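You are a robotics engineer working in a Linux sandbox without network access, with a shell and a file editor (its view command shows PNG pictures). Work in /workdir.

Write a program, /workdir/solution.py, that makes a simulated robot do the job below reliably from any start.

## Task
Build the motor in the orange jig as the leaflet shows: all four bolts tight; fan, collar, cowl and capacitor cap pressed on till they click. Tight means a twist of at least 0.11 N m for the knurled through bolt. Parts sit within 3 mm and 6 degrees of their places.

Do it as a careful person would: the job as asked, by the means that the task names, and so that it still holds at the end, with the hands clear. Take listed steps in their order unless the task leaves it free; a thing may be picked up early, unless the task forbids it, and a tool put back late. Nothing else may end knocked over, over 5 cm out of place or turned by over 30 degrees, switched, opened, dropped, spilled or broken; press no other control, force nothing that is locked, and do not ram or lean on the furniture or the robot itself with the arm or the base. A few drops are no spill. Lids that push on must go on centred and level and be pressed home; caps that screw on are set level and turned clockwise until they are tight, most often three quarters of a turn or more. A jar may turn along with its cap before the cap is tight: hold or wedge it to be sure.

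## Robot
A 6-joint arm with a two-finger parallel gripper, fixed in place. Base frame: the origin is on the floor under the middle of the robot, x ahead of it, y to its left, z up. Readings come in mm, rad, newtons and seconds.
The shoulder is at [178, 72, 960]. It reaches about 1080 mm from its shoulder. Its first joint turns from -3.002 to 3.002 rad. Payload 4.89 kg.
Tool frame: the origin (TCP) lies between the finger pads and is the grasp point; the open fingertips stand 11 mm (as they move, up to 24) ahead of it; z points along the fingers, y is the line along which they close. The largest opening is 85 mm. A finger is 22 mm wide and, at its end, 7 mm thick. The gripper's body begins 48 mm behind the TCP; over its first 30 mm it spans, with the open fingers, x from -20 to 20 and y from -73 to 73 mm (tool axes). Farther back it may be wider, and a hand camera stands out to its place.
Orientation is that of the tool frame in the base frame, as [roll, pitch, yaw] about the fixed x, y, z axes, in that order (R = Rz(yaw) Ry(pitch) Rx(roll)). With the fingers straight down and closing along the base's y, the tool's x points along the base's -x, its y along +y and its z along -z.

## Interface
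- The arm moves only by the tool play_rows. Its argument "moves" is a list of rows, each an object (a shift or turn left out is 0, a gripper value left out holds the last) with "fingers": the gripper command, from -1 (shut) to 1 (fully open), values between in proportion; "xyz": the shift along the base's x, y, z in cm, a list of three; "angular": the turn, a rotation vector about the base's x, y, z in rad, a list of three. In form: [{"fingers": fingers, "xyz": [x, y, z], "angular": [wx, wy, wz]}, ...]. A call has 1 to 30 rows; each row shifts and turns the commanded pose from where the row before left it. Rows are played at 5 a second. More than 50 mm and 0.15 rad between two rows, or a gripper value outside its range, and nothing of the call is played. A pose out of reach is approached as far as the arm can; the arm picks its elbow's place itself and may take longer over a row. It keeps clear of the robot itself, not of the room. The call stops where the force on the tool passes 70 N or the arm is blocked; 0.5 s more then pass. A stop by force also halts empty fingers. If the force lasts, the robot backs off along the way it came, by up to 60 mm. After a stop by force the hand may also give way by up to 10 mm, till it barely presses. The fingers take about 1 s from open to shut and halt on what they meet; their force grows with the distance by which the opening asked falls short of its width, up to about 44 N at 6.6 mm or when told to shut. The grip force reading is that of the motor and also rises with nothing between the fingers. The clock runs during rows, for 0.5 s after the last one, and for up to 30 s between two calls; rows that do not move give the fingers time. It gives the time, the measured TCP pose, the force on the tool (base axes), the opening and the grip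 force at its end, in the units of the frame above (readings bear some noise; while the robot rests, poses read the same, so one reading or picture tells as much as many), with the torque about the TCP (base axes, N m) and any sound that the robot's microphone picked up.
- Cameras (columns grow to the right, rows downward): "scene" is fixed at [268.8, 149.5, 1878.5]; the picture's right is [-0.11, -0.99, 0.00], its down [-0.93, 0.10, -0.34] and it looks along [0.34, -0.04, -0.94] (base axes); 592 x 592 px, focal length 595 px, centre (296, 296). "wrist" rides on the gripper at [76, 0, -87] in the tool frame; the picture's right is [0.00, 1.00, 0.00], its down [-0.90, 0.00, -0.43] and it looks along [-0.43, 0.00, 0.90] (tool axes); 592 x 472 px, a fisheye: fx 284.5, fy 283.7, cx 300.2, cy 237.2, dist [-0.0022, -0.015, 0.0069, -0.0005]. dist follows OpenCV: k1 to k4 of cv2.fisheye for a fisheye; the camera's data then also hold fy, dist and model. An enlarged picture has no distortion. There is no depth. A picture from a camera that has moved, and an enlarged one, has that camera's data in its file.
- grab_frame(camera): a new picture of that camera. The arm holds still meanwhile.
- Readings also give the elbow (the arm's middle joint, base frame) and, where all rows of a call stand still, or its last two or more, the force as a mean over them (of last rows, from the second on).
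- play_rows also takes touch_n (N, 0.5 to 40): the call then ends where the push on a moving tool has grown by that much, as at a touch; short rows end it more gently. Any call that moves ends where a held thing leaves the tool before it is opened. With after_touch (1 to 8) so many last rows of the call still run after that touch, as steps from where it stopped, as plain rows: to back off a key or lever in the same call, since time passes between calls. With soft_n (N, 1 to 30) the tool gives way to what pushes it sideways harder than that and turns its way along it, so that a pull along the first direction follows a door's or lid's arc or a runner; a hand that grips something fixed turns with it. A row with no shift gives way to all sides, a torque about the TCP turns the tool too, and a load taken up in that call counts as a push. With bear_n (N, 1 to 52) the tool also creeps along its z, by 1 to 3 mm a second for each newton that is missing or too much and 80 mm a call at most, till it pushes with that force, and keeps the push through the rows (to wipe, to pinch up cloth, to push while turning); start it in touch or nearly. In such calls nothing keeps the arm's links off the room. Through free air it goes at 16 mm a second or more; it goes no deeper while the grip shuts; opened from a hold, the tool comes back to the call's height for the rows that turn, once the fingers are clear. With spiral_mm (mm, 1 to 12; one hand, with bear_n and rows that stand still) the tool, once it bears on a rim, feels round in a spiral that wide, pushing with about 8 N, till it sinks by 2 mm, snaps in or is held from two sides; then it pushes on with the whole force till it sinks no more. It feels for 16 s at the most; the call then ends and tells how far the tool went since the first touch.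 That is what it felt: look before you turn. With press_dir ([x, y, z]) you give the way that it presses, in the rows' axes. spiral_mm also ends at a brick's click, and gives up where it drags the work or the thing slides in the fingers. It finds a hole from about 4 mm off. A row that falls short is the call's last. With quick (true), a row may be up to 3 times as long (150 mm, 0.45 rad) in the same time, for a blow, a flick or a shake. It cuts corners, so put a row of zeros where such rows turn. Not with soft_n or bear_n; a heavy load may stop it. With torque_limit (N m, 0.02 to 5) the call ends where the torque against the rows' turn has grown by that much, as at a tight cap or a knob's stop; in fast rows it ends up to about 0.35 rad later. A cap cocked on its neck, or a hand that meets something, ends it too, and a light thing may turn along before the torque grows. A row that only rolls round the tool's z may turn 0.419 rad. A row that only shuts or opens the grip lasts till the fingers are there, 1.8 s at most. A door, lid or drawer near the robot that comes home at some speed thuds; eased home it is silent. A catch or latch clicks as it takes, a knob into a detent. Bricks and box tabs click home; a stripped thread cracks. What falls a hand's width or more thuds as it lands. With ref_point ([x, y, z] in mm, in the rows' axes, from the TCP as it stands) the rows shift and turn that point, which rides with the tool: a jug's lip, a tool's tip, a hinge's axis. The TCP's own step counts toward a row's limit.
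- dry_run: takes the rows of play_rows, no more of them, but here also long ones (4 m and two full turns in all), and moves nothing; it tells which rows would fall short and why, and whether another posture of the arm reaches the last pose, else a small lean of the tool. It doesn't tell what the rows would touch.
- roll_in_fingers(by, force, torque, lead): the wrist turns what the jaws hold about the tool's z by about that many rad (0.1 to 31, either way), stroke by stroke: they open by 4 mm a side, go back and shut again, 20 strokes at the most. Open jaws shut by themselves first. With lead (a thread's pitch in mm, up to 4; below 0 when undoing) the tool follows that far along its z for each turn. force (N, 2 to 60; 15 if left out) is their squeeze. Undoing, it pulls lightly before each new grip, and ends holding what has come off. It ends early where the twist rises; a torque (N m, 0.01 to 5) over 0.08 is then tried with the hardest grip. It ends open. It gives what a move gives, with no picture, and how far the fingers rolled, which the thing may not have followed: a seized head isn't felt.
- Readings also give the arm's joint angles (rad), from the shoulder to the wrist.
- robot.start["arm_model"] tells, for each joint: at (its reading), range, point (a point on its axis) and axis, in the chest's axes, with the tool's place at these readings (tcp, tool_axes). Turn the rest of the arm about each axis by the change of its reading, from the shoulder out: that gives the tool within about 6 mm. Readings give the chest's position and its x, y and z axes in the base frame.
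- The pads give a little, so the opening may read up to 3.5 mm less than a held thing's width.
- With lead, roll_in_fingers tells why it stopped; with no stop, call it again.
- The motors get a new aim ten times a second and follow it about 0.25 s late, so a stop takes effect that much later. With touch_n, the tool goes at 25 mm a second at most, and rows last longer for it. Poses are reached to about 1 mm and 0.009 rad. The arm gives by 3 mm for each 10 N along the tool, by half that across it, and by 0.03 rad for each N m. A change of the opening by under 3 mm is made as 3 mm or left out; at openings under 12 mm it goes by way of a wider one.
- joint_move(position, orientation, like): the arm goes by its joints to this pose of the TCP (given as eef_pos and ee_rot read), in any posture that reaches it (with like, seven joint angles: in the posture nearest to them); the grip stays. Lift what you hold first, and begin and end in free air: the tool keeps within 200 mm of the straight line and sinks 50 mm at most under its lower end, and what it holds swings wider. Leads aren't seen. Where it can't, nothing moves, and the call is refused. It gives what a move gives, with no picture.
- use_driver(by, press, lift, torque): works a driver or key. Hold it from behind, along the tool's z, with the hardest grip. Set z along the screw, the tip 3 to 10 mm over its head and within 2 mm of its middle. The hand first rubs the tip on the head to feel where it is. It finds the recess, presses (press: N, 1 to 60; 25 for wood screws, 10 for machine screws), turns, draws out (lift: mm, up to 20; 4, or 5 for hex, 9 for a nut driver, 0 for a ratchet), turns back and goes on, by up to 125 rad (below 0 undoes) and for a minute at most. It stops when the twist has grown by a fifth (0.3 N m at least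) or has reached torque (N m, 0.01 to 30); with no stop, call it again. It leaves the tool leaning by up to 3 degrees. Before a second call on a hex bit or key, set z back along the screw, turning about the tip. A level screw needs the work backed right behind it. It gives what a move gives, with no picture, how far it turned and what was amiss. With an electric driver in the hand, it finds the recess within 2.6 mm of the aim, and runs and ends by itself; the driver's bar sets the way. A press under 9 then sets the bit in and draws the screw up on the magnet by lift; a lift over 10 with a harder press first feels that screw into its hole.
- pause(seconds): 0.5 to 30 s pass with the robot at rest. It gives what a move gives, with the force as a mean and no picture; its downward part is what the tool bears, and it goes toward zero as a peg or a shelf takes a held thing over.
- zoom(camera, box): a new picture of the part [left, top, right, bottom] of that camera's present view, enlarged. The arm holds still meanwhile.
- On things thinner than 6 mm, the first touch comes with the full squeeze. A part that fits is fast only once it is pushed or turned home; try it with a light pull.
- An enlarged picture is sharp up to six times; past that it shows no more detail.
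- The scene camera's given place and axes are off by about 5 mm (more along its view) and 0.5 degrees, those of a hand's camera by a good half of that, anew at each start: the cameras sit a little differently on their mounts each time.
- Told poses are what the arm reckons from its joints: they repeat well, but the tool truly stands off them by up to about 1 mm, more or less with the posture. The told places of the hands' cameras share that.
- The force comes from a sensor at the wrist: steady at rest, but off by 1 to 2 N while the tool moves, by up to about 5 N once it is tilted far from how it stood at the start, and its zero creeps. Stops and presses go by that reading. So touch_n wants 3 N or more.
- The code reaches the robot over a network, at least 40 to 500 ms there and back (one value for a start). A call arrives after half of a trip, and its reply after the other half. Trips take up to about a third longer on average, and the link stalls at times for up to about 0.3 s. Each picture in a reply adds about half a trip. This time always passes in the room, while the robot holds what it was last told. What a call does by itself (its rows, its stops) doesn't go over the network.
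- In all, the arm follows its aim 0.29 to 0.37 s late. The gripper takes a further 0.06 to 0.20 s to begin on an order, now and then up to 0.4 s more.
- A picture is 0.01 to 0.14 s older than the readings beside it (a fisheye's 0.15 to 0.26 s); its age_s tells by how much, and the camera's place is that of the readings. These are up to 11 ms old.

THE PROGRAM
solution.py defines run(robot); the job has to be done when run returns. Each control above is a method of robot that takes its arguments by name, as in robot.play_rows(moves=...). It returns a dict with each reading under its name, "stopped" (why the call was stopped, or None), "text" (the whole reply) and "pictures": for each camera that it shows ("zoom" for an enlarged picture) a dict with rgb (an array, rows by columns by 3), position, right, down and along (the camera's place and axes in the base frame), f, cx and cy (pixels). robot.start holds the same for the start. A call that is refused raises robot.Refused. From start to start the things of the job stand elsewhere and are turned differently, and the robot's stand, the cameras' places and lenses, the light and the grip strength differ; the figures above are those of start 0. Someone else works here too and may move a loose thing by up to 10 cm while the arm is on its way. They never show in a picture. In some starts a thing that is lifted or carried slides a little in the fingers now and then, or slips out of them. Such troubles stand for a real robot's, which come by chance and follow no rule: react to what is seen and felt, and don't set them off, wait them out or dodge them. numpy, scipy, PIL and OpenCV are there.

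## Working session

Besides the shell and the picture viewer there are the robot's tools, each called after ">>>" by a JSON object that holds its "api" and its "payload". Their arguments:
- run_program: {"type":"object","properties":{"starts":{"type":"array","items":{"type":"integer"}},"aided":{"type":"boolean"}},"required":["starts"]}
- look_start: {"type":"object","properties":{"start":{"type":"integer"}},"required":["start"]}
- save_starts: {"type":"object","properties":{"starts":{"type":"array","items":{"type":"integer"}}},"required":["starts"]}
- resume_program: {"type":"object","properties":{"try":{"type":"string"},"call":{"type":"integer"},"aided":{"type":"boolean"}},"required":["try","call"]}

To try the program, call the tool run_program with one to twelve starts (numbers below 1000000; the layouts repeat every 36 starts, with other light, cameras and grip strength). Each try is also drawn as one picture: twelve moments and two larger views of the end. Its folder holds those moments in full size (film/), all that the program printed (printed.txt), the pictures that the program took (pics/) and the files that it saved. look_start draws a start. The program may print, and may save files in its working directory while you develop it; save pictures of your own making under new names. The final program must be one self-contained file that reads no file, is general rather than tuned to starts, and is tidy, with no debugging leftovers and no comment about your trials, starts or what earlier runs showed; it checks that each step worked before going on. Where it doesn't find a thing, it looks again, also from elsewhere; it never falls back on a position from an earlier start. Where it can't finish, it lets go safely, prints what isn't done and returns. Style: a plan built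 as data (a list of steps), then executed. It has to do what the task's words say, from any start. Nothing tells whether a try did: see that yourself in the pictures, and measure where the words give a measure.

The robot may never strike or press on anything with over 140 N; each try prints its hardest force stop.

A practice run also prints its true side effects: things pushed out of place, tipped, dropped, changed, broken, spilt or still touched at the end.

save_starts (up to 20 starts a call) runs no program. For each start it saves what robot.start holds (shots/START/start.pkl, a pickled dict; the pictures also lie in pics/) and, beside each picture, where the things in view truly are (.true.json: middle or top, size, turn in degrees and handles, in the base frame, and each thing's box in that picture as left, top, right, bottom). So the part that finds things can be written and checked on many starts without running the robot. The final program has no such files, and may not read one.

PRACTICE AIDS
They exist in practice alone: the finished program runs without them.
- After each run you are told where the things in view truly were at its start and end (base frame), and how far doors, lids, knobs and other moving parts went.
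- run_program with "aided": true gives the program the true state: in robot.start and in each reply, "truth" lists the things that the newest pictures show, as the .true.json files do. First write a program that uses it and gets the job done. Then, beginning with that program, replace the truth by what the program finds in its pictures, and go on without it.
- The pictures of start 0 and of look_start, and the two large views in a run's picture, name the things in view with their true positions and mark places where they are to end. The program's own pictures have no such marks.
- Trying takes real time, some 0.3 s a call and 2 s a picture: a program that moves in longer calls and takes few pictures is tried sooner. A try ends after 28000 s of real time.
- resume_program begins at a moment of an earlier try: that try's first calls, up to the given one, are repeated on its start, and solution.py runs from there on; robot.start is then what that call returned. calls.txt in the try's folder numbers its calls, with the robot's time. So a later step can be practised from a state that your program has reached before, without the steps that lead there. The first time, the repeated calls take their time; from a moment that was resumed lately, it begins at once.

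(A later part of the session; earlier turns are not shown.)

```bash
cd /workdir && ls && wc -l src/*.py
```

```text
__pycache__
ba0.py
ba1.py
colstat.py
data
dev.py
devrun.py
devsol.py
ed.py
geo.py
geo1.pkl
grip.pkl
he0.npy
lib0.py
mont.py
obs0.pkl
old
pics
refine.py
runs
rz.py
s2.py
s3.py
s4.py
scan.py
shots
show.sh
sm.sh
solution.py
src
start0
t1.py
t2.py
t3.py
t4.py
t5.py
t6.py
t7.py
t8.py
t9.py
x1.py
x2.py
  223 src/a_arm.py
  187 src/b_shapes.py
  235 src/c_vision.py
  136 src/d_bench.py
   72 src/e_finder.py
   31 src/f_eye.py
  301 src/g_hands.py
  183 src/h_scout.py
  250 src/i_job.py
 1618 total
```

```bash
cd /workdir && cat src/a_arm.py src/b_shapes.py
```

```text
from dataclasses import dataclass

import cv2
import numpy as np
from scipy.optimize import least_squares
from scipy.spatial.transform import Rotation

# ---------------------------------------------------------------- poses
# Lengths are in mm and angles in rad. A pose is a 4 x 4 matrix in the base frame.

UP = np.array([0.0, 0.0, 1.0])
FINGERS_DOWN = np.diag([-1.0, 1.0, -1.0])


class Trouble(Exception):
    """A step did not work out."""


class Dropped(Trouble):
    """What the fingers held has left them."""


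def unit(v):
    return v / np.maximum(np.linalg.norm(v, axis=-1, keepdims=True), 1e-9)


def wrap(angle, period=2 * np.pi):
    return (angle + period / 2) % period - period / 2


def level(angle):
    """The horizontal unit vector with this bearing."""
    return np.array([np.cos(angle), np.sin(angle), 0.0])


def turn(vector):
    return Rotation.from_rotvec(vector).as_matrix()


def turn_vector(matrix):
    return Rotation.from_matrix(matrix).as_rotvec()


def pose(place=(0, 0, 0), axes=np.eye(3)):
    result = np.eye(4)
    result[:3, :3], result[:3, 3] = axes, place
    return result


def upright(place, yaw=0.0):
    return pose(place, turn(yaw * UP))


def shifted(start, by):
    return pose(start[:3, 3] + by, start[:3, :3])


def apply(frame, points):
    return np.asarray(points, float) @ frame[:3, :3].T + frame[:3, 3]


def inverse(frame):
    return pose(-frame[:3, :3].T @ frame[:3, 3], frame[:3, :3].T)


def yaw_and_lean(axes):
    """Splits a turn into one about the vertical and the lean (a rotation vector) before it."""
    yaw = np.arctan2(axes[1, 0] - axes[0, 1], axes[0, 0] + axes[1, 1])
    return yaw, turn_vector(turn(-yaw * UP) @ axes)


def yaw_of(frame):
    return yaw_and_lean(frame[:3, :3])[0]


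def lean_of(frame):
    return np.arccos(np.clip(frame[2, 2], -1, 1))


def hand_axes(heading, tilt=0.0):
    """Fingers down with the camera looking along the heading; a tilt swings the fingers that way."""
    return turn(heading * UP) @ turn([0, -tilt, 0]) @ FINGERS_DOWN


def heading_of(tool):
    return yaw_and_lean(tool[:3, :3] @ FINGERS_DOWN)[0]


# ---------------------------------------------------------------- the arm

WRIST_BACK, WRIST_LINK, WRIST_ASIDE, ARM_REACH = 242.0, 100.0, 127.0, 805.0
MAX_ROLL = 2.85
FULL_OPENING = 85.0


def tip_ahead(opening):
    """How far the fingertips stand ahead of the TCP."""
    return np.interp(opening, [0, 12, 25, 42, 53, 64, 75, 85], [24, 24.2, 23.9, 22.3, 20.4, 17.8, 14.6, 11])


def finger_command(opening):
    return float(np.clip(2 * opening / FULL_OPENING - 1, -1, 1))


class Arm:
    """The robot's controls, with the newest readings."""

    def __init__(self, robot):
        self.robot = robot
        self.shoulder = np.array(robot.start["arm_model"]["point"][0]) + robot.start["chest position"]
        self.clicks = 0
        self.note(robot.start)

    def note(self, reply):
        self.reply = reply
        self.tool = pose(reply["eef_pos"], Rotation.from_euler("xyz", reply["ee_rot"]).as_matrix())
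        self.force = np.array(reply["wrist_force"], float)
        self.opening = reply["width"]
        heard = reply.get("heard", "")
        self.clicks += ("snap" in heard or "click" in heard) - ("pop" in heard)
        return reply

    @property
    def place(self):
        return self.tool[:3, 3]

    def play(self, rows, **options):
        """Plays the rows; returns why they were stopped, or None."""
        for first in range(0, len(rows), 30):
            reply = self.note(self.robot.play_rows(moves=rows[first:first + 30], **options))
            if "left the tool" in (reply["stopped"] or ""):
                raise Dropped("a part slipped out of the fingers")
            if reply["stopped"]:
                return reply["stopped"]
        return None

    def rest(self, seconds=0.5):
        self.note(self.robot.pause(seconds=seconds))

    def set_opening(self, opening):
        self.play([{"fingers": finger_command(opening)}])

    def wrist(self, tool):
        """The two wrist joints' centres and the axis of the arm's plane for a tool pose."""
        outer = tool[:3, 3] - WRIST_BACK * tool[:3, 2]
        x, y, _ = outer - self.shoulder
        bearing = np.arctan2(y, x) - np.arcsin(min(WRIST_ASIDE / np.hypot(x, y), 1))
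        aside = level(bearing + np.pi / 2)
        return outer, outer - WRIST_LINK * unit(np.cross(tool[:3, 2], aside)), aside

    def roll(self, tool):
        """The last joint's angle for a tool pose."""
        outer, inner, aside = self.wrist(tool)
        ahead = unit(outer - inner)
        return np.arctan2(ahead @ tool[:3, 1], -ahead @ tool[:3, 0])

    def reaches(self, tool):
        _, inner, aside = self.wrist(tool)
        stretch = np.linalg.norm(inner - WRIST_ASIDE * aside - self.shoulder)
        return 200 < stretch < ARM_REACH and abs(self.roll(tool)) < MAX_ROLL

    def way(self, goal, count, start=None):
        """Poses from the start to the goal, turning the way round that the last joint allows."""
        start = self.tool if start is None else start
        (h0, lean0), (h1, lean1) = (yaw_and_lean(t[:3, :3] @ FINGERS_DOWN) for t in (start, goal))
        b0, b1 = (np.arctan2(t[1, 3], t[0, 3]) for t in (start, goal))
        swing = self.roll(start) - self.roll(goal) + b1 - b0
        swing += wrap(h1 - h0 - swing)
        return [pose(start[:3, 3] * (1 - s) + goal[:3, 3] * s,
                     turn((h0 + s * swing) * UP) @ turn(lean0 * (1 - s) + lean1 * s) @ FINGERS_DOWN)
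                for s in np.linspace(0, 1, count + 1)]

    @staticmethod
    def rows_through(poses, step, swing):
        """Rows that lead through these poses, evenly paced."""
        spins = [turn_vector(b[:3, :3] @ a[:3, :3].T) for a, b in zip(poses, poses[1:])]
        shifts = [b[:3, 3] - a[:3, 3] for a, b in zip(poses, poses[1:])]
        costs = [max(np.linalg.norm(d) / step, np.linalg.norm(w) / swing, 1e-6) for d, w in zip(shifts, spins)]
        marks = np.r_[0, np.cumsum(costs)]
        rows, last = [], poses[0]
        for mark in np.linspace(0, marks[-1], int(np.ceil(marks[-1])) + 1)[1:]:
            k = min(np.searchsorted(marks, mark, "right") - 1, len(costs) - 1)
            s = (mark - marks[k]) / costs[k]
            here = pose(poses[k][:3, 3] + s * shifts[k], turn(s * spins[k]) @ poses[k][:3, :3])
            rows.append(row(here[:3, 3] - last[:3, 3], turn_vector(here[:3, :3] @ last[:3, :3].T)))
            last = here
        return rows

    def follow(self, legs, step=40.0, swing=0.14, opening=None):
        """Moves through free air along each list of poses, and comes to rest after each."""
        rows, last = [], self.tool
        for leg in legs:
            rows += self.rows_through([last, *leg], step, swing) + [row()]
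            last = leg[-1]
        if opening is not None:
            rows[0]["fingers"] = finger_command(opening)
        stopped = self.play(rows)
        if stopped:
            raise Trouble("the arm was stopped on its way: " + stopped)

    def move(self, goal, **pace):
        self.follow([self.way(goal, 12)[1:]], **pace)

    def trim(self, goal, within=0.55):
        """Closes the last millimetre sideways. The arm skips smaller steps, so it swings out and back."""
        for _ in range(3):
            miss = (goal[:3, 3] - self.place) * [1, 1, 0]
            if np.linalg.norm(miss) < within:
                return
            self.play([row(miss + 1.5 * unit(miss)), row(-1.5 * unit(miss)), row()])

    def feel(self, by, force=4.0, step=3.0, **options):
        """Shifts the tool in a straight line; returns whether a touch ended that early."""
        count = max(1, int(np.ceil(np.linalg.norm(by) / step)))
        return self.play([row(np.asarray(by) / count)] * count, touch_n=force, **options) is not None

    def shift(self, by, step=20.0):
        count = max(1, int(np.ceil(np.linalg.norm(by) / step)))
        return self.play([row(np.asarray(by) / count)] * count)


def row(shift=(0, 0, 0), spin=(0, 0, 0)):
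    return {"xyz": [float(v) / 10 for v in shift], "angular": [float(v) for v in spin]}
from a_arm import *  # dev

# ---------------------------------------------------------------- the things' shapes
# Each has its origin under the middle of its foot, with z along its axis.


def ring(z, radius, centre=(0, 0), arc=(0, 2 * np.pi), least=5):
    """Points and directions along a circular edge."""
    count = int(np.clip((arc[1] - arc[0]) * radius / 1.5, least, 36 * (arc[1] - arc[0]) / (2 * np.pi) + 1))
    a = arc[0] + (np.arange(count) + 0.5) / count * (arc[1] - arc[0])
    return np.stack([centre[0] + radius * np.cos(a), centre[1] + radius * np.sin(a), z + 0 * a,
                     -np.sin(a), np.cos(a), 0 * a], 1)


def line(start, end, count=10):
    start, end = np.array(start, float), np.array(end, float)
    return np.c_[np.linspace(start, end, count), np.tile(unit(end - start), (count, 1))]


def fourfold(*edges):
    edges = np.vstack(edges)
    return np.vstack([np.c_[edges[:, :3] @ r.T, edges[:, 3:] @ r.T]
                      for r in (turn(k * np.pi / 2 * UP) for k in range(4))])


def square(z, half, straight):
    return fourfold(line((half, -straight, z), (half, straight, z), 12))


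def block(z0, z1, half_x, half_y, centre=(0, 0), corner=0.0):
    return [*centre, half_x, half_y, corner, z0, z1]


def drum(z0, z1, radius, centre=(0, 0)):
    return block(z0, z1, radius, radius, centre, radius)


def distance_to(solids, points):
    """Signed distance from points to the nearest of these blocks and drums."""
    nearest = np.full(points.shape[:-1], np.inf)
    x, y, z = points[..., 0], points[..., 1], points[..., 2]
    for cx, cy, half_x, half_y, corner, z0, z1 in solids:
        dx, dy = np.abs(x - cx) - half_x + corner, np.abs(y - cy) - half_y + corner
        side = np.hypot(np.maximum(dx, 0), np.maximum(dy, 0)) + np.minimum(np.maximum(dx, dy), 0) - corner
        high = np.maximum(z0 - z, z - z1)
        nearest = np.minimum(nearest, np.hypot(np.maximum(side, 0), np.maximum(high, 0))
                             + np.minimum(np.maximum(side, high), 0))
    return nearest


class Shape:
    """edges: what a camera sees of it; solids: the room it takes; colours (z, radius from, to, colour): rings
    round its axis; flanks (radius, z0, z1): round sides seen in outline; period: the turn after which it looks
    the same (0 if it is round); toppled (z, radius, slope, colours): its thickest place, the slope of its axis
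    and the colours round that place when it lies on its side."""

    def __init__(self, edges, solids, colours, flanks=(), period=0.0, toppled=None):
        self.edges, self.solids, self.flanks = np.vstack(edges), np.array(solids, float), flanks
        self.colours, self.period, self.toppled = colours, period, toppled
        self.height = self.solids[:, 6].max()
        self.radius = max(np.hypot(abs(s[0]) + s[2] - s[4], abs(s[1]) + s[3] - s[4]) + s[4] for s in self.solids)
        self.slender = self.height > 3.5 * self.radius and bool(toppled)

    def outline(self, eye):
        """The edges that are seen from this point of the shape's own frame."""
        edges = [self.edges]
        for radius, z0, z1 in self.flanks:
            spread = np.arccos(min(radius / max(np.hypot(eye[0], eye[1]), 1e-6), 1))
            if np.hypot(eye[0], eye[1]) > 0.2 * abs(eye[2] - z1) and spread > 0.5:
                for side in (-spread, spread):
                    foot = radius * level(np.arctan2(eye[1], eye[0]) + side)
                    edges.append(line(foot + z0 * UP, foot + z1 * UP, int(np.clip((z1 - z0) / 2.5, 4, 16))))
        edges = np.vstack(edges)
        return edges[~hidden(self.solids, edges[:, :3], eye)]

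    def hull(self):
        """Points on its surface."""
        points = []
        for cx, cy, half_x, half_y, corner, z0, z1 in self.solids:
            a = np.arange(8) * np.pi / 4 + np.pi / 8
            x = cx + np.sign(np.cos(a)) * (half_x - corner) + corner * np.cos(a)
            y = cy + np.sign(np.sin(a)) * (half_y - corner) + corner * np.sin(a)
            rim = np.c_[x, y]
            rim = np.vstack([rim, (rim + np.roll(rim, 1, 0)) / 2]) if half_x > 25 else rim
            points += [np.c_[rim, np.full(len(rim), z)] for z in np.linspace(z0, z1, int((z1 - z0) / 25) + 2)]
        return np.vstack(points)


def hidden(solids, points, eye):
    """Whether the solids stand between each point and the eye."""
    solids, rays = np.asarray(solids, float), unit(eye - points)
    low = np.r_[(solids[:, :2] - solids[:, 2:4]).min(0), solids[:, 5].min()]
    high = np.r_[(solids[:, :2] + solids[:, 2:4]).max(0), solids[:, 6].max()]
    crossings = np.sort([(corner - points) / (rays + 1e-9) for corner in (low, high)], 0)
    gone = np.maximum(crossings[0].max(1), 0) + 1.2
    leaves = np.minimum(crossings[1].min(1), np.linalg.norm(eye - points, axis=1))
    blocked = np.zeros(len(points), bool)
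    for _ in range(14):
        going = np.flatnonzero((gone < leaves) & ~blocked)
        if not len(going):
            break
        room = distance_to(solids, points[going] + gone[going, None] * rays[going])
        blocked[going] = room < -0.15
        gone[going] += np.maximum(room, 0) + 1.5
    return blocked


QUARTER = np.pi / 2
BOLT_HOLES = [(33, 33), (-33, 33), (-33, -33), (33, -33)]
CUP = (63.0, 0.0)
RACK_SLOTS = [(54.0 + 32 * k, 0.0) for k in range(4)]

SHAPES = {
    "jig": Shape(
        [square(6, 64, 48), fourfold(*(line((x, s * 28, 41), (x, s * 40, 41), 4) for x in (45.5, 50) for s in (-1, 1)))],
        [block(0, 6, 64, 64, corner=4)]
        + [solid for i in (-1, 1) for j in (-1, 1) for solid in (
            block(0, 34, 12, 12, (38 * i, 38 * j)), drum(0, 10, 5, (58 * i, 58 * j)),
            block(0, 41, 3.8, 8, (46.2 * i, 34 * j)), block(0, 41, 8, 3.8, (34 * i, 46.2 * j)))],
        [(6, 30, 60, "orange"), (6, 88, 100, "not orange")], period=QUARTER),
    "rack": Shape(
        [ring(52, 5.4), square(52, 20, 17), *(line((25, y, 40), (160, y, 40), 36) for y in (-20, 20))],
        [block(0, 52, 20, 20), block(0, 40, 94, 20, (74, 0)), block(0, 6, 114, 10, (74, 0))],
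        [(52, 0, 4, "dark"), (52, 7, 18, "wood")], period=2 * np.pi),
    "rest": Shape(
        [line((-18, y, 3), (18, y, 3)) for y in (-25, 25)] + [line((x, -23, 3), (x, 23, 3)) for x in (-20, 20)]
        + [line((s * 13.5, y, 14), (s * 17, y, 14), 3) for y in (-5, 5) for s in (-1, 1)],
        [block(0, 3, 20, 25), block(0, 14, 18, 5)], [(3, 13, 20, "wood"), (3, 33, 38, "not wood")], period=np.pi),
    "leaflet": Shape(
        [line((0, -200, 0), (0, 200, 0), 30), line((163, -200, 260), (163, 200, 260), 30)]
        + [line((8, y, 13), (155, y, 247), 20) for y in (-210, 210)],
        [block(0, 26 * (k + 1), 163 - 16.3 * k, 210, (163, 0)) for k in range(10)], [], period=2 * np.pi),
    "front shield": Shape(
        [square(8, 42, 34), fourfold(ring(8, 2.8, (33, 33))), ring(18, 20), ring(18, 16.8), ring(13, 7)],
        [block(0, 8, 42, 42, corner=6), drum(0, 13, 20)] + [drum(0, 14, 2, 38 * level(k * QUARTER)[:2]) for k in range(4)],
        [(8, 24, 39, "pale"), (13, 0, 4, "not pale"), (8, 58, 66, "not pale")], period=QUARTER),
    "rear shield": Shape(
        [square(3.2, 46, 37), square(8, 42, 34), fourfold(ring(8, 3, (33, 33)), ring(8, 2.4, (38, 0))),
         ring(20, 5.95), ring(20, 19)],
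        [block(0, 3.2, 46, 46, corner=7), block(0, 8, 42, 42, corner=6), drum(0, 20, 20)],
        [(8, 24, 39, "pale"), (20, 8, 17, "pale"), (20, 0, 4, "not pale"), (8, 62, 70, "not pale")], period=QUARTER),
    "stator": Shape(
        [square(68, 42, 34), fourfold(ring(68, 3, (33, 33))), ring(68, 34), ring(34, 15.5, CUP), ring(34, 14.3, CUP)],
        [block(0, 68, 42, 42, corner=6), drum(0, 34, 15.5, CUP), block(0, 53, 7, 22, (-49, 0))]
        + [drum(0, 74, 2, 38 * level(k * QUARTER)[:2]) for k in range(4)],
        [(68, 35, 41, "teal"), (66, 0, 30, "not teal")], period=2 * np.pi),
    "cowl": Shape(
        [square(37.5, 45.5, 34), ring(56.5, 18),
         fourfold(*(ring(37.5, r, arc=(0.22, QUARTER - 0.22)) for r in (29.5, 32.8, 36, 39.3)))],
        [block(0, 37.5, 45.5, 45.5, corner=10), drum(0, 57.5, 18)],
        [(57.5, 0, 16, "teal"), (37.5, 40, 45, "teal"), (37.5, 62, 70, "not teal")], period=QUARTER),
    "fan": Shape(
        [ring(21.8, 4.1), ring(21.8, 10.05), ring(1.8, 34.05)], [drum(0, 1.8, 34), drum(0, 21.8, 10)],
        [(4, 14, 32, "pale"), (2, 37, 43, "not pale"), (21.8, 0, 3, "not pale")]),
    "rotor": Shape(
        [ring(z, r) for z, r in ((1.2, 3.7), (2.7, 4.7), (51, 17.3), (54, 20.3), (84.9, 20.4), (88, 17.4), (88, 4.7),
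                                 (125.7, 4.6), (155.6, 3.95), (157.7, 2.65))],
        [drum(2.7, 125.7, 4.7), drum(54, 84.9, 20.3), drum(51, 88, 17.3), drum(1.2, 155.6, 3.8), drum(0, 157.7, 2.6)],
        [], [(4.75, 4, 48), (20.3, 55, 84), (4.7, 90, 123), (3.85, 128, 154)],
        toppled=(69, 20.4, 0.0, [(24, 0, 16, "grey"), (24, 31, 38, "not grey")])),
    "bearing": Shape(
        [ring(9, r) for r in (5.9, 7.62, 11.76, 14.2)], [drum(0, 9, 15)],
        [(9, 8.4, 11, "red"), (9, 12.6, 14.2, "not red"), (9, 0, 6.6, "not red")]),
    "washer": Shape(
        [ring(2, 5.3), ring(2, 12), ring(0, 12)], [drum(0, 2, 12)],
        [(2, 6.1, 7.4, "red"), (2, 8, 11, "red"), (2, 14, 17, "not red"), (2, 0, 3, "not red")]),
    "sleeve": Shape(
        [ring(19, 5.9), ring(19, 8.02), ring(0, 8)], [drum(0, 19, 8)],
        [(19, 6, 7.8, "brass"), (19, 0, 4, "dark"), (19, 14, 18, "not brass")], [(8, 2, 17)],
        toppled=(9.5, 8, 0.0, [(8, 0, 7, "brass"), (8, 15, 19, "not brass")])),
    "collar": Shape(
        [ring(9, 4.92), ring(9, 8.52), ring(8.2, 4.1), ring(0, 8.5)], [drum(0, 9, 8.5)],
        [(9, 5, 7.8, "black"), (9, 0, 3.5, "dark"), (5, 12, 16, "not grey")], [(8.5, 1.5, 7.5)]),
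    "cap": Shape(
        [ring(14.3, 12), ring(12.8, 13.5), ring(0, 13.5)], [drum(0, 12.8, 13.5), drum(0, 14.3, 12)],
        [(14.3, 0, 11, "black"), (7, 18, 22, "not grey")], [(13.5, 2, 11)]),
    "capacitor": Shape(
        [ring(55, 9.2), ring(53.5, 10.6), ring(48, 12.5), ring(42, 12.5), ring(34, 12.5), ring(0, 12.5)],
        [drum(0, 48, 12.5), drum(0, 53.5, 10.6), drum(0, 55, 9.2)],
        [(55, 0, 8, "grey"), (55, 19, 23, "not grey")], [(12.5, 4, 46)],
        toppled=(18, 12.5, 0.0, [(12.5, 0, 10, "grey"), (12.5, 22, 27, "not grey")])),
    "bolt": Shape(
        [ring(93.1, 6.57), ring(92.1, 7.32), ring(80.8, 7.37), ring(14.2, 2.4, least=36), ring(0, 2.45, least=36)],
        [drum(0, 81, 2.3), drum(80.8, 92.1, 7.35), drum(80.8, 93.1, 6.55)],
        [(93.1, 0, 5.5, "grey")], [(2.45, 2, 13), (2.23, 16, 76), (7.45, 82, 91)],
        toppled=(86.5, 7.8, 0.062, [(8, 0, 5.5, "grey"), (8, 13, 17, "not grey")])),
}
```

```bash
cd /workdir && cat src/c_vision.py src/d_bench.py
```

```text
from b_shapes import *  # dev

# ---------------------------------------------------------------- pictures


def ramp(value, low, high):
    return np.clip((value - low) / (high - low), 0, 1)


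def sample(image, pixels):
    """The image's values between pixels; zero outside it."""
    flat = pixels.reshape(-1, 2).astype(np.float32)
    grid = np.pad(flat, ((0, -len(flat) % 512), (0, 0))).reshape(-1, 512, 2)
    values = cv2.remap(image, grid, None, cv2.INTER_LINEAR).reshape(grid.size // 2, -1)[:len(flat)]
    return values.reshape(pixels.shape[:-1] + image.shape[2:])


def told_pose(picture):
    u, _, vt = np.linalg.svd(np.array([picture["right"], picture["down"], picture["along"]]).T)
    return pose(picture["position"], u @ vt)


def screened(screens, points, eye):
    """Whether any of the screens, each a pose and its solids, stands between each point and the eye."""
    blocked = np.zeros(len(points), bool)
    for frame, solids in screens:
        blocked |= hidden(solids, apply(inverse(frame), points), apply(inverse(frame), eye))
    return blocked


class View:
    """A pinhole picture from a camera at this pose. `screens` are the things that may be in the way."""

    def __init__(self, picture, camera, screens=()):
        self.camera, self.screens = camera, list(screens)
        self.f, self.centre = picture["f"], np.array([picture["cx"], picture["cy"]]) - 0.5
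        self.rgb = picture["rgb"]
        self.tones = np.sqrt(self.rgb.astype(np.float32) / 255 + 0.02)
        self.smooth = cv2.GaussianBlur(self.tones, (0, 0), 0.8)
        self.cache = {}

    @property
    def eye(self):
        return self.camera[:3, 3]

    def pixels(self, points):
        seen = (points - self.eye) @ self.camera[:3, :3]
        return seen[..., :2] / np.maximum(seen[..., 2:], 1.0) * self.f + self.centre

    def on_level(self, pixels, z):
        rays = np.concatenate([(pixels - self.centre) / self.f, np.ones(pixels.shape[:-1] + (1,))], -1)
        rays = rays @ self.camera[:3, :3].T
        return self.eye + rays * ((z - self.eye[2]) / np.minimum(rays[..., 2], -0.05))[..., None]

    def grain(self, point):
        """The size of a pixel at this point."""
        return max((point - self.eye) @ self.camera[:3, 2], 1.0) / self.f

    def shows(self, points, border=3):
        pixels = self.pixels(points)
        seen = ((pixels > border) & (pixels < np.array(self.rgb.shape[1::-1]) - 1 - border)).all(-1)
        return seen & ~screened(self.screens, points, self.eye)

    def directions(self, blur):
        """Per pixel, the doubled direction of the edge there, of length up to 1."""
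        if blur not in self.cache:
            image = cv2.GaussianBlur(self.tones, (0, 0), blur)
            gx, gy = (cv2.Sobel(image, cv2.CV_32F, *d) * (blur + 0.5) / 8 for d in ((1, 0), (0, 1)))
            xx, yy, xy = (gx * gx).sum(2), (gy * gy).sum(2), (gx * gy).sum(2)
            power = xx + yy + 1e-9
            weight = 1 / (power + 0.035 * np.sqrt(power))
            self.cache[blur] = np.dstack([(xx - yy) * weight, 2 * xy * weight])
        return self.cache[blur]

    def colour(self, name):
        """How far each pixel has this colour, judged against the brown of the table."""
        if "grey" not in self.cache:
            log = np.log(self.rgb.astype(np.float32) + 8)
            tone = np.dstack([log.mean(2), log[..., 0] - log[..., 1], log[..., 1] - log[..., 2]])
            some = tone[::6, ::6].reshape(-1, 3)
            brown = some[(some[:, 1] > 0.1) & (some[:, 1] < 0.48) & (some[:, 2] > 0.08) & (some[:, 2] < 0.42)]
            light, red, yellow = np.moveaxis(tone - np.median(brown if len(brown) > 100 else some, 0), 2, 0)
            teal = ramp(red, -0.36, -0.5)
            grey = ramp(red, -0.08, -0.16) * ramp(yellow, 0.04, -0.04) * (1 - teal)
            dark = ramp(light, -0.25, -0.65)
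            self.cache.update(
                grey=grey, teal=teal, dark=dark, pale=grey * ramp(light, 0.0, 0.2),
                black=np.maximum(grey * ramp(light, 0.3, 0.05), ramp(light, -0.5, -0.8)),
                red=ramp(red, 0.15, 0.35) * ramp(yellow, 0.16, 0.04),
                orange=ramp(red, 0.1, 0.22) * ramp(yellow, 0.06, 0.16),
                wood=ramp(yellow, 0.04, 0.1) * ramp(red, 0.16, 0.08) * ramp(light, -0.1, 0.1),
                brass=ramp(yellow, 0.08, 0.25) * ramp(red, 0.3, 0.18))
        return 1 - self.cache[name[4:]] if name.startswith("not ") else self.cache[name]

    def spots(self, colours, foot, cell, count):
        """The likeliest places, at this level, for the middle of these rings of colour: (score, place)."""
        size = np.array(self.rgb.shape[1::-1]) - 1
        middle = self.on_level(size / 2, foot)
        half = int(min(np.abs(self.on_level(size * np.array([[0, 0], [0, 1], [1, 0], [1, 1]]), foot) - middle).max(), 250 * (1 + cell / 2)) / cell)
        corner, scores = middle - [half * cell, half * cell, 0], 1.0
        lens = np.array([[self.f, 0, self.centre[0]], [0, self.f, self.centre[1]], [0, 0, 1]]) @ self.camera[:3, :3].T
        for z, inner, outer, name in colours:
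            warp = lens @ np.c_[[cell, 0, 0], [0, cell, 0], corner + z * UP - self.eye]
            plan = cv2.warpPerspective(self.colour(name), warp, (2 * half, 2 * half),
                                       flags=cv2.INTER_LINEAR | cv2.WARP_INVERSE_MAP)
            marks = cell * np.arange(-int(outer / cell) - 1, int(outer / cell) + 2)
            radius = np.hypot(*np.meshgrid(marks, marks))
            weights = ramp(radius, inner - cell / 2, inner + cell / 2) * ramp(radius, outer + cell / 2, outer - cell / 2)
            scores = scores * cv2.filter2D(plan, -1, weights / weights.sum())
        rows, columns = np.nonzero((scores == cv2.dilate(scores, np.ones((15, 15)))) & (scores > 0.08))
        return [(scores[rows[k], columns[k]], corner + cell * np.array([columns[k], rows[k], 0]))
                for k in np.argsort(-scores[rows, columns])[:count]]

    def edges_of(self, shape, at):
        """The shape's edge points that this picture shows, with their directions (base frame)."""
        edges = shape.outline(apply(inverse(at), self.eye))
        points, along = apply(at, edges[:, :3]), edges[:, 3:] @ at[:3, :3].T
        seen = self.shows(points)
        return points[seen], along[seen], seen.mean() if len(seen) else 0.0

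    def across(self, points, along):
        step = unit(self.pixels(points + 0.05 * along) - self.pixels(points))
        return np.stack([step[..., 1], -step[..., 0]], -1)

    def match(self, points, along, shifts, blur):
        """How well these edges agree with the picture, for each shift."""
        nx, ny = self.across(points, along).T
        found = sample(self.directions(blur), self.pixels(points + shifts[:, None]))
        return (found[..., 0] * (nx * nx - ny * ny) + found[..., 1] * 2 * nx * ny).mean(1)

    def nearest_edges(self, points, along, reach):
        """Where the picture has an edge within so many pixels across each point, and whether it is a clear one."""
        start, normal = self.pixels(points), self.across(points, along)
        steps = np.arange(-reach - 1, reach + 1.01, 0.5)
        profile = sample(self.smooth, start[:, None] + steps[:, None] * normal[:, None])
        slope, steps = np.linalg.norm(profile[:, 2:] - profile[:, :-2], axis=-1), steps[1:-1]
        peak = (slope[:, 1:-1] >= slope[:, :-2]) & (slope[:, 1:-1] >= slope[:, 2:])
        best = (peak * np.sqrt(slope[:, 1:-1]) * np.exp(-(steps[1:-1] / reach) ** 2)).argmax(1) + 1
        k = np.arange(len(best))
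        before, top, after = slope[k, best - 1], slope[k, best], slope[k, best + 1]
        offset = steps[best] + np.clip(0.25 * (before - after) / np.minimum(before - 2 * top + after, -1e-6), -0.5, 0.5)
        return start + offset[:, None] * normal, normal, peak[k, best - 1] & (top > 0.008)


def grid(span, step, axes=np.eye(3)[:2]):
    """Shifts along these axes, up to the span on each."""
    marks = [np.arange(-np.ceil(s / step), np.ceil(s / step) + 1) * step for s in np.broadcast_to(span, len(axes))]
    return np.stack(np.meshgrid(*marks), -1).reshape(-1, len(axes)) @ axes


def search(views, shape, guesses, span, axes=np.eye(3)[:2], keep=1):
    """The best of these poses, shifted by up to the span so that the shape's edges match the pictures."""
    grains = np.array([view.grain(apply(guesses[0], [0, 0, shape.height / 2])) for view in views])
    blur = float(np.clip(np.round(np.max(span) / grains.min() / 5) / 2, 1, 4))
    shifts, found = grid(span, 1.2 * blur * grains.min(), axes), []
    for guess in guesses:
        scores = np.zeros(len(shifts))
        for view in views:
            points, along, shown = view.edges_of(shape, guess)
            if len(points) > 8:
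                scores += view.match(points, along, shifts, blur) * min(1.0, shown / 0.5)
        found.append((scores.max(), shifted(guess, shifts[scores.argmax()] * (scores.max() > 0))))
    best = [at for _, at in sorted(found, key=lambda item: -item[0])[:keep]]
    return [search(views, shape, [at], 1.5 * blur * grains.min(), axes)[0] for at in best] if blur > 1.5 else best


def nudged(start, change, pivot=np.zeros(3), axes=np.eye(3)):
    """The pose shifted by change[:3] and turned by change[3:] about the pivot, both along these axes."""
    spin = turn(axes @ change[3:])
    return pose(pivot + axes @ change[:3] + spin @ (start[:3, 3] - pivot), spin @ start[:3, :3])


def fit(views, shape, start, spread, axes=np.eye(3), reaches=(4, 3, 2)):
    """Draws the shape's edges onto those in the pictures. `spread` tells how far the start may be off (shifts
    and turns along the axes). Returns the pose and the share of the edges that were found where they should be."""
    spread, change = np.array(spread, float), np.zeros(6)
    pivot, at, share = apply(start, [0, 0, shape.edges[:, 2].mean()]), start, 0.0
    for reach in reaches:
        found, count, shown = [], 0, 0.0
        for view in views:
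            points, along, part = view.edges_of(shape, at)
            if len(points) > 8:
                pixels, normal, clear = view.nearest_edges(points, along, reach)
                found.append((view, apply(inverse(at), points[clear]), pixels[clear], normal[clear]))
                count, shown = count + len(points), max(shown, part)
        if sum(len(item[1]) for item in found) < 8:
            return start, 0.0

        def misses(change):
            trial = nudged(start, change, pivot, axes)
            return np.concatenate([((v.pixels(apply(trial, p)) - u) * n).sum(1) for v, p, u, n in found])

        change = settle(misses, change, spread, 0.2 * reach, 120 * len(found))
        at = nudged(start, change, pivot, axes)
        share = (np.abs(misses(change)) < 0.8).sum() / count * min(1.0, shown / 0.5)
    return at, share


def settle(misses, change, spread, tolerance, trust):
    """Least squares that pay little heed to misses beyond the tolerance."""
    steps = np.diag(np.tile([1e-2] * 3 + [1e-4] * 3, len(change) // 6))
    for _ in range(4):
        miss = misses(change)
        slopes = np.stack([(misses(change + step) - miss) / step.sum() for step in steps], 1)
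        weight = trust / len(miss) / (1 + (miss / tolerance) ** 2)
        change = change - np.linalg.solve(slopes.T @ (weight[:, None] * slopes) + np.diag(spread ** -2),
                                          slopes.T @ (weight * miss) + change / spread ** 2)
    return change


def calibrate(views, shape, start):
    """The error of the camera's mount, and the shape's pose, from several views of a thing that stands still."""
    spread, change = np.array([4, 4, 6, 0.01, 0.01, 0.01, 20, 20, 20, 0.001, 0.001, 0.1]), np.zeros(12)
    guesses, believed = [], [view.camera for view in views]
    for view in views:
        depths = [shifted(start, step * unit(view.eye - start[:3, 3])) for step in range(-15, 16, 3)]
        guesses.append(fit([view], shape, search([view], shape, depths, 8)[0], (5, 5, 5, 0.005, 0.005, 0.05))[0])
    for reach in (2, 3, 2):
        found = []
        for view, guess in zip(views, guesses):
            points, along, _ = view.edges_of(shape, guess)
            pixels, normal, clear = view.nearest_edges(points, along, reach)
            found.append((view, apply(inverse(guess), points[clear]), pixels[clear], normal[clear]))

        def misses(change):
            at = nudged(start, change[6:], start[:3, 3])
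            for view, camera in zip(views, believed):
                view.camera = camera @ nudged(np.eye(4), change[:6])
            return np.concatenate([((v.pixels(apply(at, p)) - u) * n).sum(1) for v, p, u, n in found])

        for tolerance in (10, 2, 0.7):
            change = settle(misses, change, spread, tolerance, 30 * len(views))
        share = (np.abs(misses(change)) < 1).mean()
        guesses = [nudged(start, change[6:], start[:3, 3])] * len(views)
    return nudged(np.eye(4), change[:6]), guesses[0], share
from c_vision import *  # dev

# ---------------------------------------------------------------- the bench and the room on it


class Thing:
    """loose: a part that is yet to be fitted; astray: not surely at `at`; socket: how deep it stands in a hole."""

    def __init__(self, kind, at, loose=True, socket=0.0):
        self.kind, self.at, self.loose, self.socket, self.astray = kind, at, loose, socket, False

    @property
    def shape(self):
        return SHAPES[self.kind]

    @property
    def middle(self):
        return apply(self.at, [0, 0, self.shape.height / 2])

    @property
    def lying(self):
        return lean_of(self.at) > 0.8


def hand_balls(opening, tip):
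    """Balls (x, y, z, radius in the tool frame) that cover the gripper and its camera."""
    half = opening / 2
    outline = np.array([(13, -49, 18), (half, tip - 38, 18), (half, tip - 37, 11), (half, tip, 11), (half + 7, tip, 11),
                        (half + 14, tip - 6, 11), (half + 14, tip - 28, 11), (half + 31, tip - 42, 14),
                        (half + 31, tip - 56, 14), (63 + opening / 10, -63 - opening / 4, 14)])
    finger = np.vstack([np.linspace(a, b, int(np.linalg.norm((b - a)[:2]) / 5) + 1, endpoint=False)
                        for a, b in zip(outline, outline[1:])])
    balls = [(across * wide, side * y, z, 0) for y, z, wide in finger for side in (-1, 1) for across in (-1, 0, 1)]
    balls += [(0, y, z, 20) for y in (-36, -18, 0, 18, 36) for z in (-69, -90)]
    balls += [(x, y, -98, 16) for x in (-36, 58, 83) for y in (-24, -8, 8, 24)]
    return np.array(balls + [(0, 0, z, 42) for z in range(-125, -230, -25)] + [(0, 0, -WRIST_BACK, 70)], float)


def finger_solids(opening):
    """What hides things from the hand's camera (tool frame)."""
    tip = tip_ahead(opening)
    return [block(-110, -49, 21, 40)] + [solid for side in (-1, 1) for solid in (
        block(tip - 38, tip + 0.5, 12, 4.5, (0, side * (opening / 2 + 3.5))),
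        block(tip - 45, tip - 3, 12, 8, (0, side * (opening / 2 + 8))),
        block(tip - 60, tip - 35, 15, 16, (0, side * (opening / 2 + 16))))]


def carried(balls, frames):
    """These balls at each of the frames."""
    frames = np.asarray(frames)
    centres = balls[:, :3] @ np.swapaxes(frames[:, :3, :3], 1, 2) + frames[:, None, :3, 3]
    return np.concatenate([centres, np.broadcast_to(balls[:, 3:], centres.shape[:2] + (1,))], -1)


class Bench:
    """What is known to stand on the table. The jig's pose, with x away from the robot, is the table's frame."""

    def __init__(self, jig):
        self.frame, self.table, self.things = jig, jig[2, 3], [Thing("jig", jig, loose=False)]

    def add(self, *details):
        self.things.append(Thing(*details))
        return self.things[-1]

    def all(self, kind):
        return [thing for thing in self.things if thing.kind == kind]

    def one(self, kind):
        return self.all(kind)[0]

    def others(self, *left_out):
        return [thing for thing in self.things if thing not in left_out]

    def screens(self, *left_out):
        return [(thing.at, thing.shape.solids) for thing in self.others(*left_out) if not thing.astray]

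    def spans(self, points, margin=0.0):
        """Whether the points lie over the part of the table that is worked on."""
        x, y, _ = np.moveaxis(apply(inverse(self.frame), points), -1, 0)
        return (x > margin - 250) & (x < 380 - margin) & (np.abs(y) < 600 - margin)

    @staticmethod
    def room(balls, things, enough):
        """For each set of balls, the least gap to these things."""
        gaps = np.full(balls.shape[:-1], float(enough))
        for thing in things:
            local, radii = apply(inverse(thing.at), balls[..., :3]), balls[..., 3]
            near = ((np.hypot(local[..., 0], local[..., 1]) < thing.shape.radius + radii + enough)
                    & (local[..., 2] < thing.shape.height + radii + enough))
            if near.any():
                gaps[near] = np.minimum(gaps[near], distance_to(thing.shape.solids, local[near]) - radii[near])
        return gaps.min(-1)

    def headroom(self, balls):
        return (balls[..., 2] - balls[..., 3]).min(-1) - self.table


# ---------------------------------------------------------------- grasps

# Over a part's end: the width gripped, and how high above its foot the fingertips come.
END_GRIPS = {"front shield": (40, 9.8), "bearing": (30, 3), "stator": (84, 35), "rotor": (7.8, 133),
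             "sleeve": (16, 8), "washer": (24, -2.5), "rear shield": (40, 10), "bolt": (14.8, 82),
             "fan": (20, 12.5), "collar": (17, 2), "cowl": (36, 40), "capacitor": (25, 37), "cap": (27, 3)}
# Across a part that lies: the width, the place along its axis, and how far the fingers pass the axis.
SIDE_GRIPS = {"rotor": [(40.6, 70, 14), (9.6, 102, 9), (9.6, 36, 9)], "capacitor": [(25, 41, 10.5)],
              "bolt": [(14.8, 87, 5.5)], "sleeve": [(16, 12, 6)]}
HEADROOM = 1.2


class Grasp:
    """A way to hold a part: `hand` is the tool's pose in the part's frame. The tool comes from the part's upper
    end, turned by the azimuth and pitched away from its axis; `aside` moves the pads off the part's middle."""

    def __init__(self, azimuth, pitch, width, height, beyond=None, aside=0.0):
        axes, tip = hand_axes(0, pitch), tip_ahead(width)
        corners = np.array([[-11, 0, tip], [11, 0, tip]]) @ axes.T
        if beyond is None:
            crossing = axes @ [7 * np.clip(pitch / 0.5, -1, 1), 0, tip]
            place = [aside - crossing[0], 0, height - corners[:, 2].min()]
        else:
            side = np.sign(pitch)
            crossing = axes @ [-11 * side * np.clip(2 - abs(pitch) / (np.pi / 4), -1, 1), 0, tip]
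            place = [side * (beyond - (side * corners[:, 0]).max()), 0, height - crossing[2]]
        self.hand = upright([0, 0, 0], azimuth) @ pose(place, axes)
        self.width, self.pitch, self.aside = width, pitch, aside
        self.opening = min(width + 9, FULL_OPENING)
        self.balls = hand_balls(self.opening, tip)


def backed(tool, by):
    """The tool drawn back along its own axis."""
    return shifted(tool, -by * tool[:3, 2])


def tilt_of(tool):
    return np.arccos(np.clip(-tool[2, 2], -1, 1))
```

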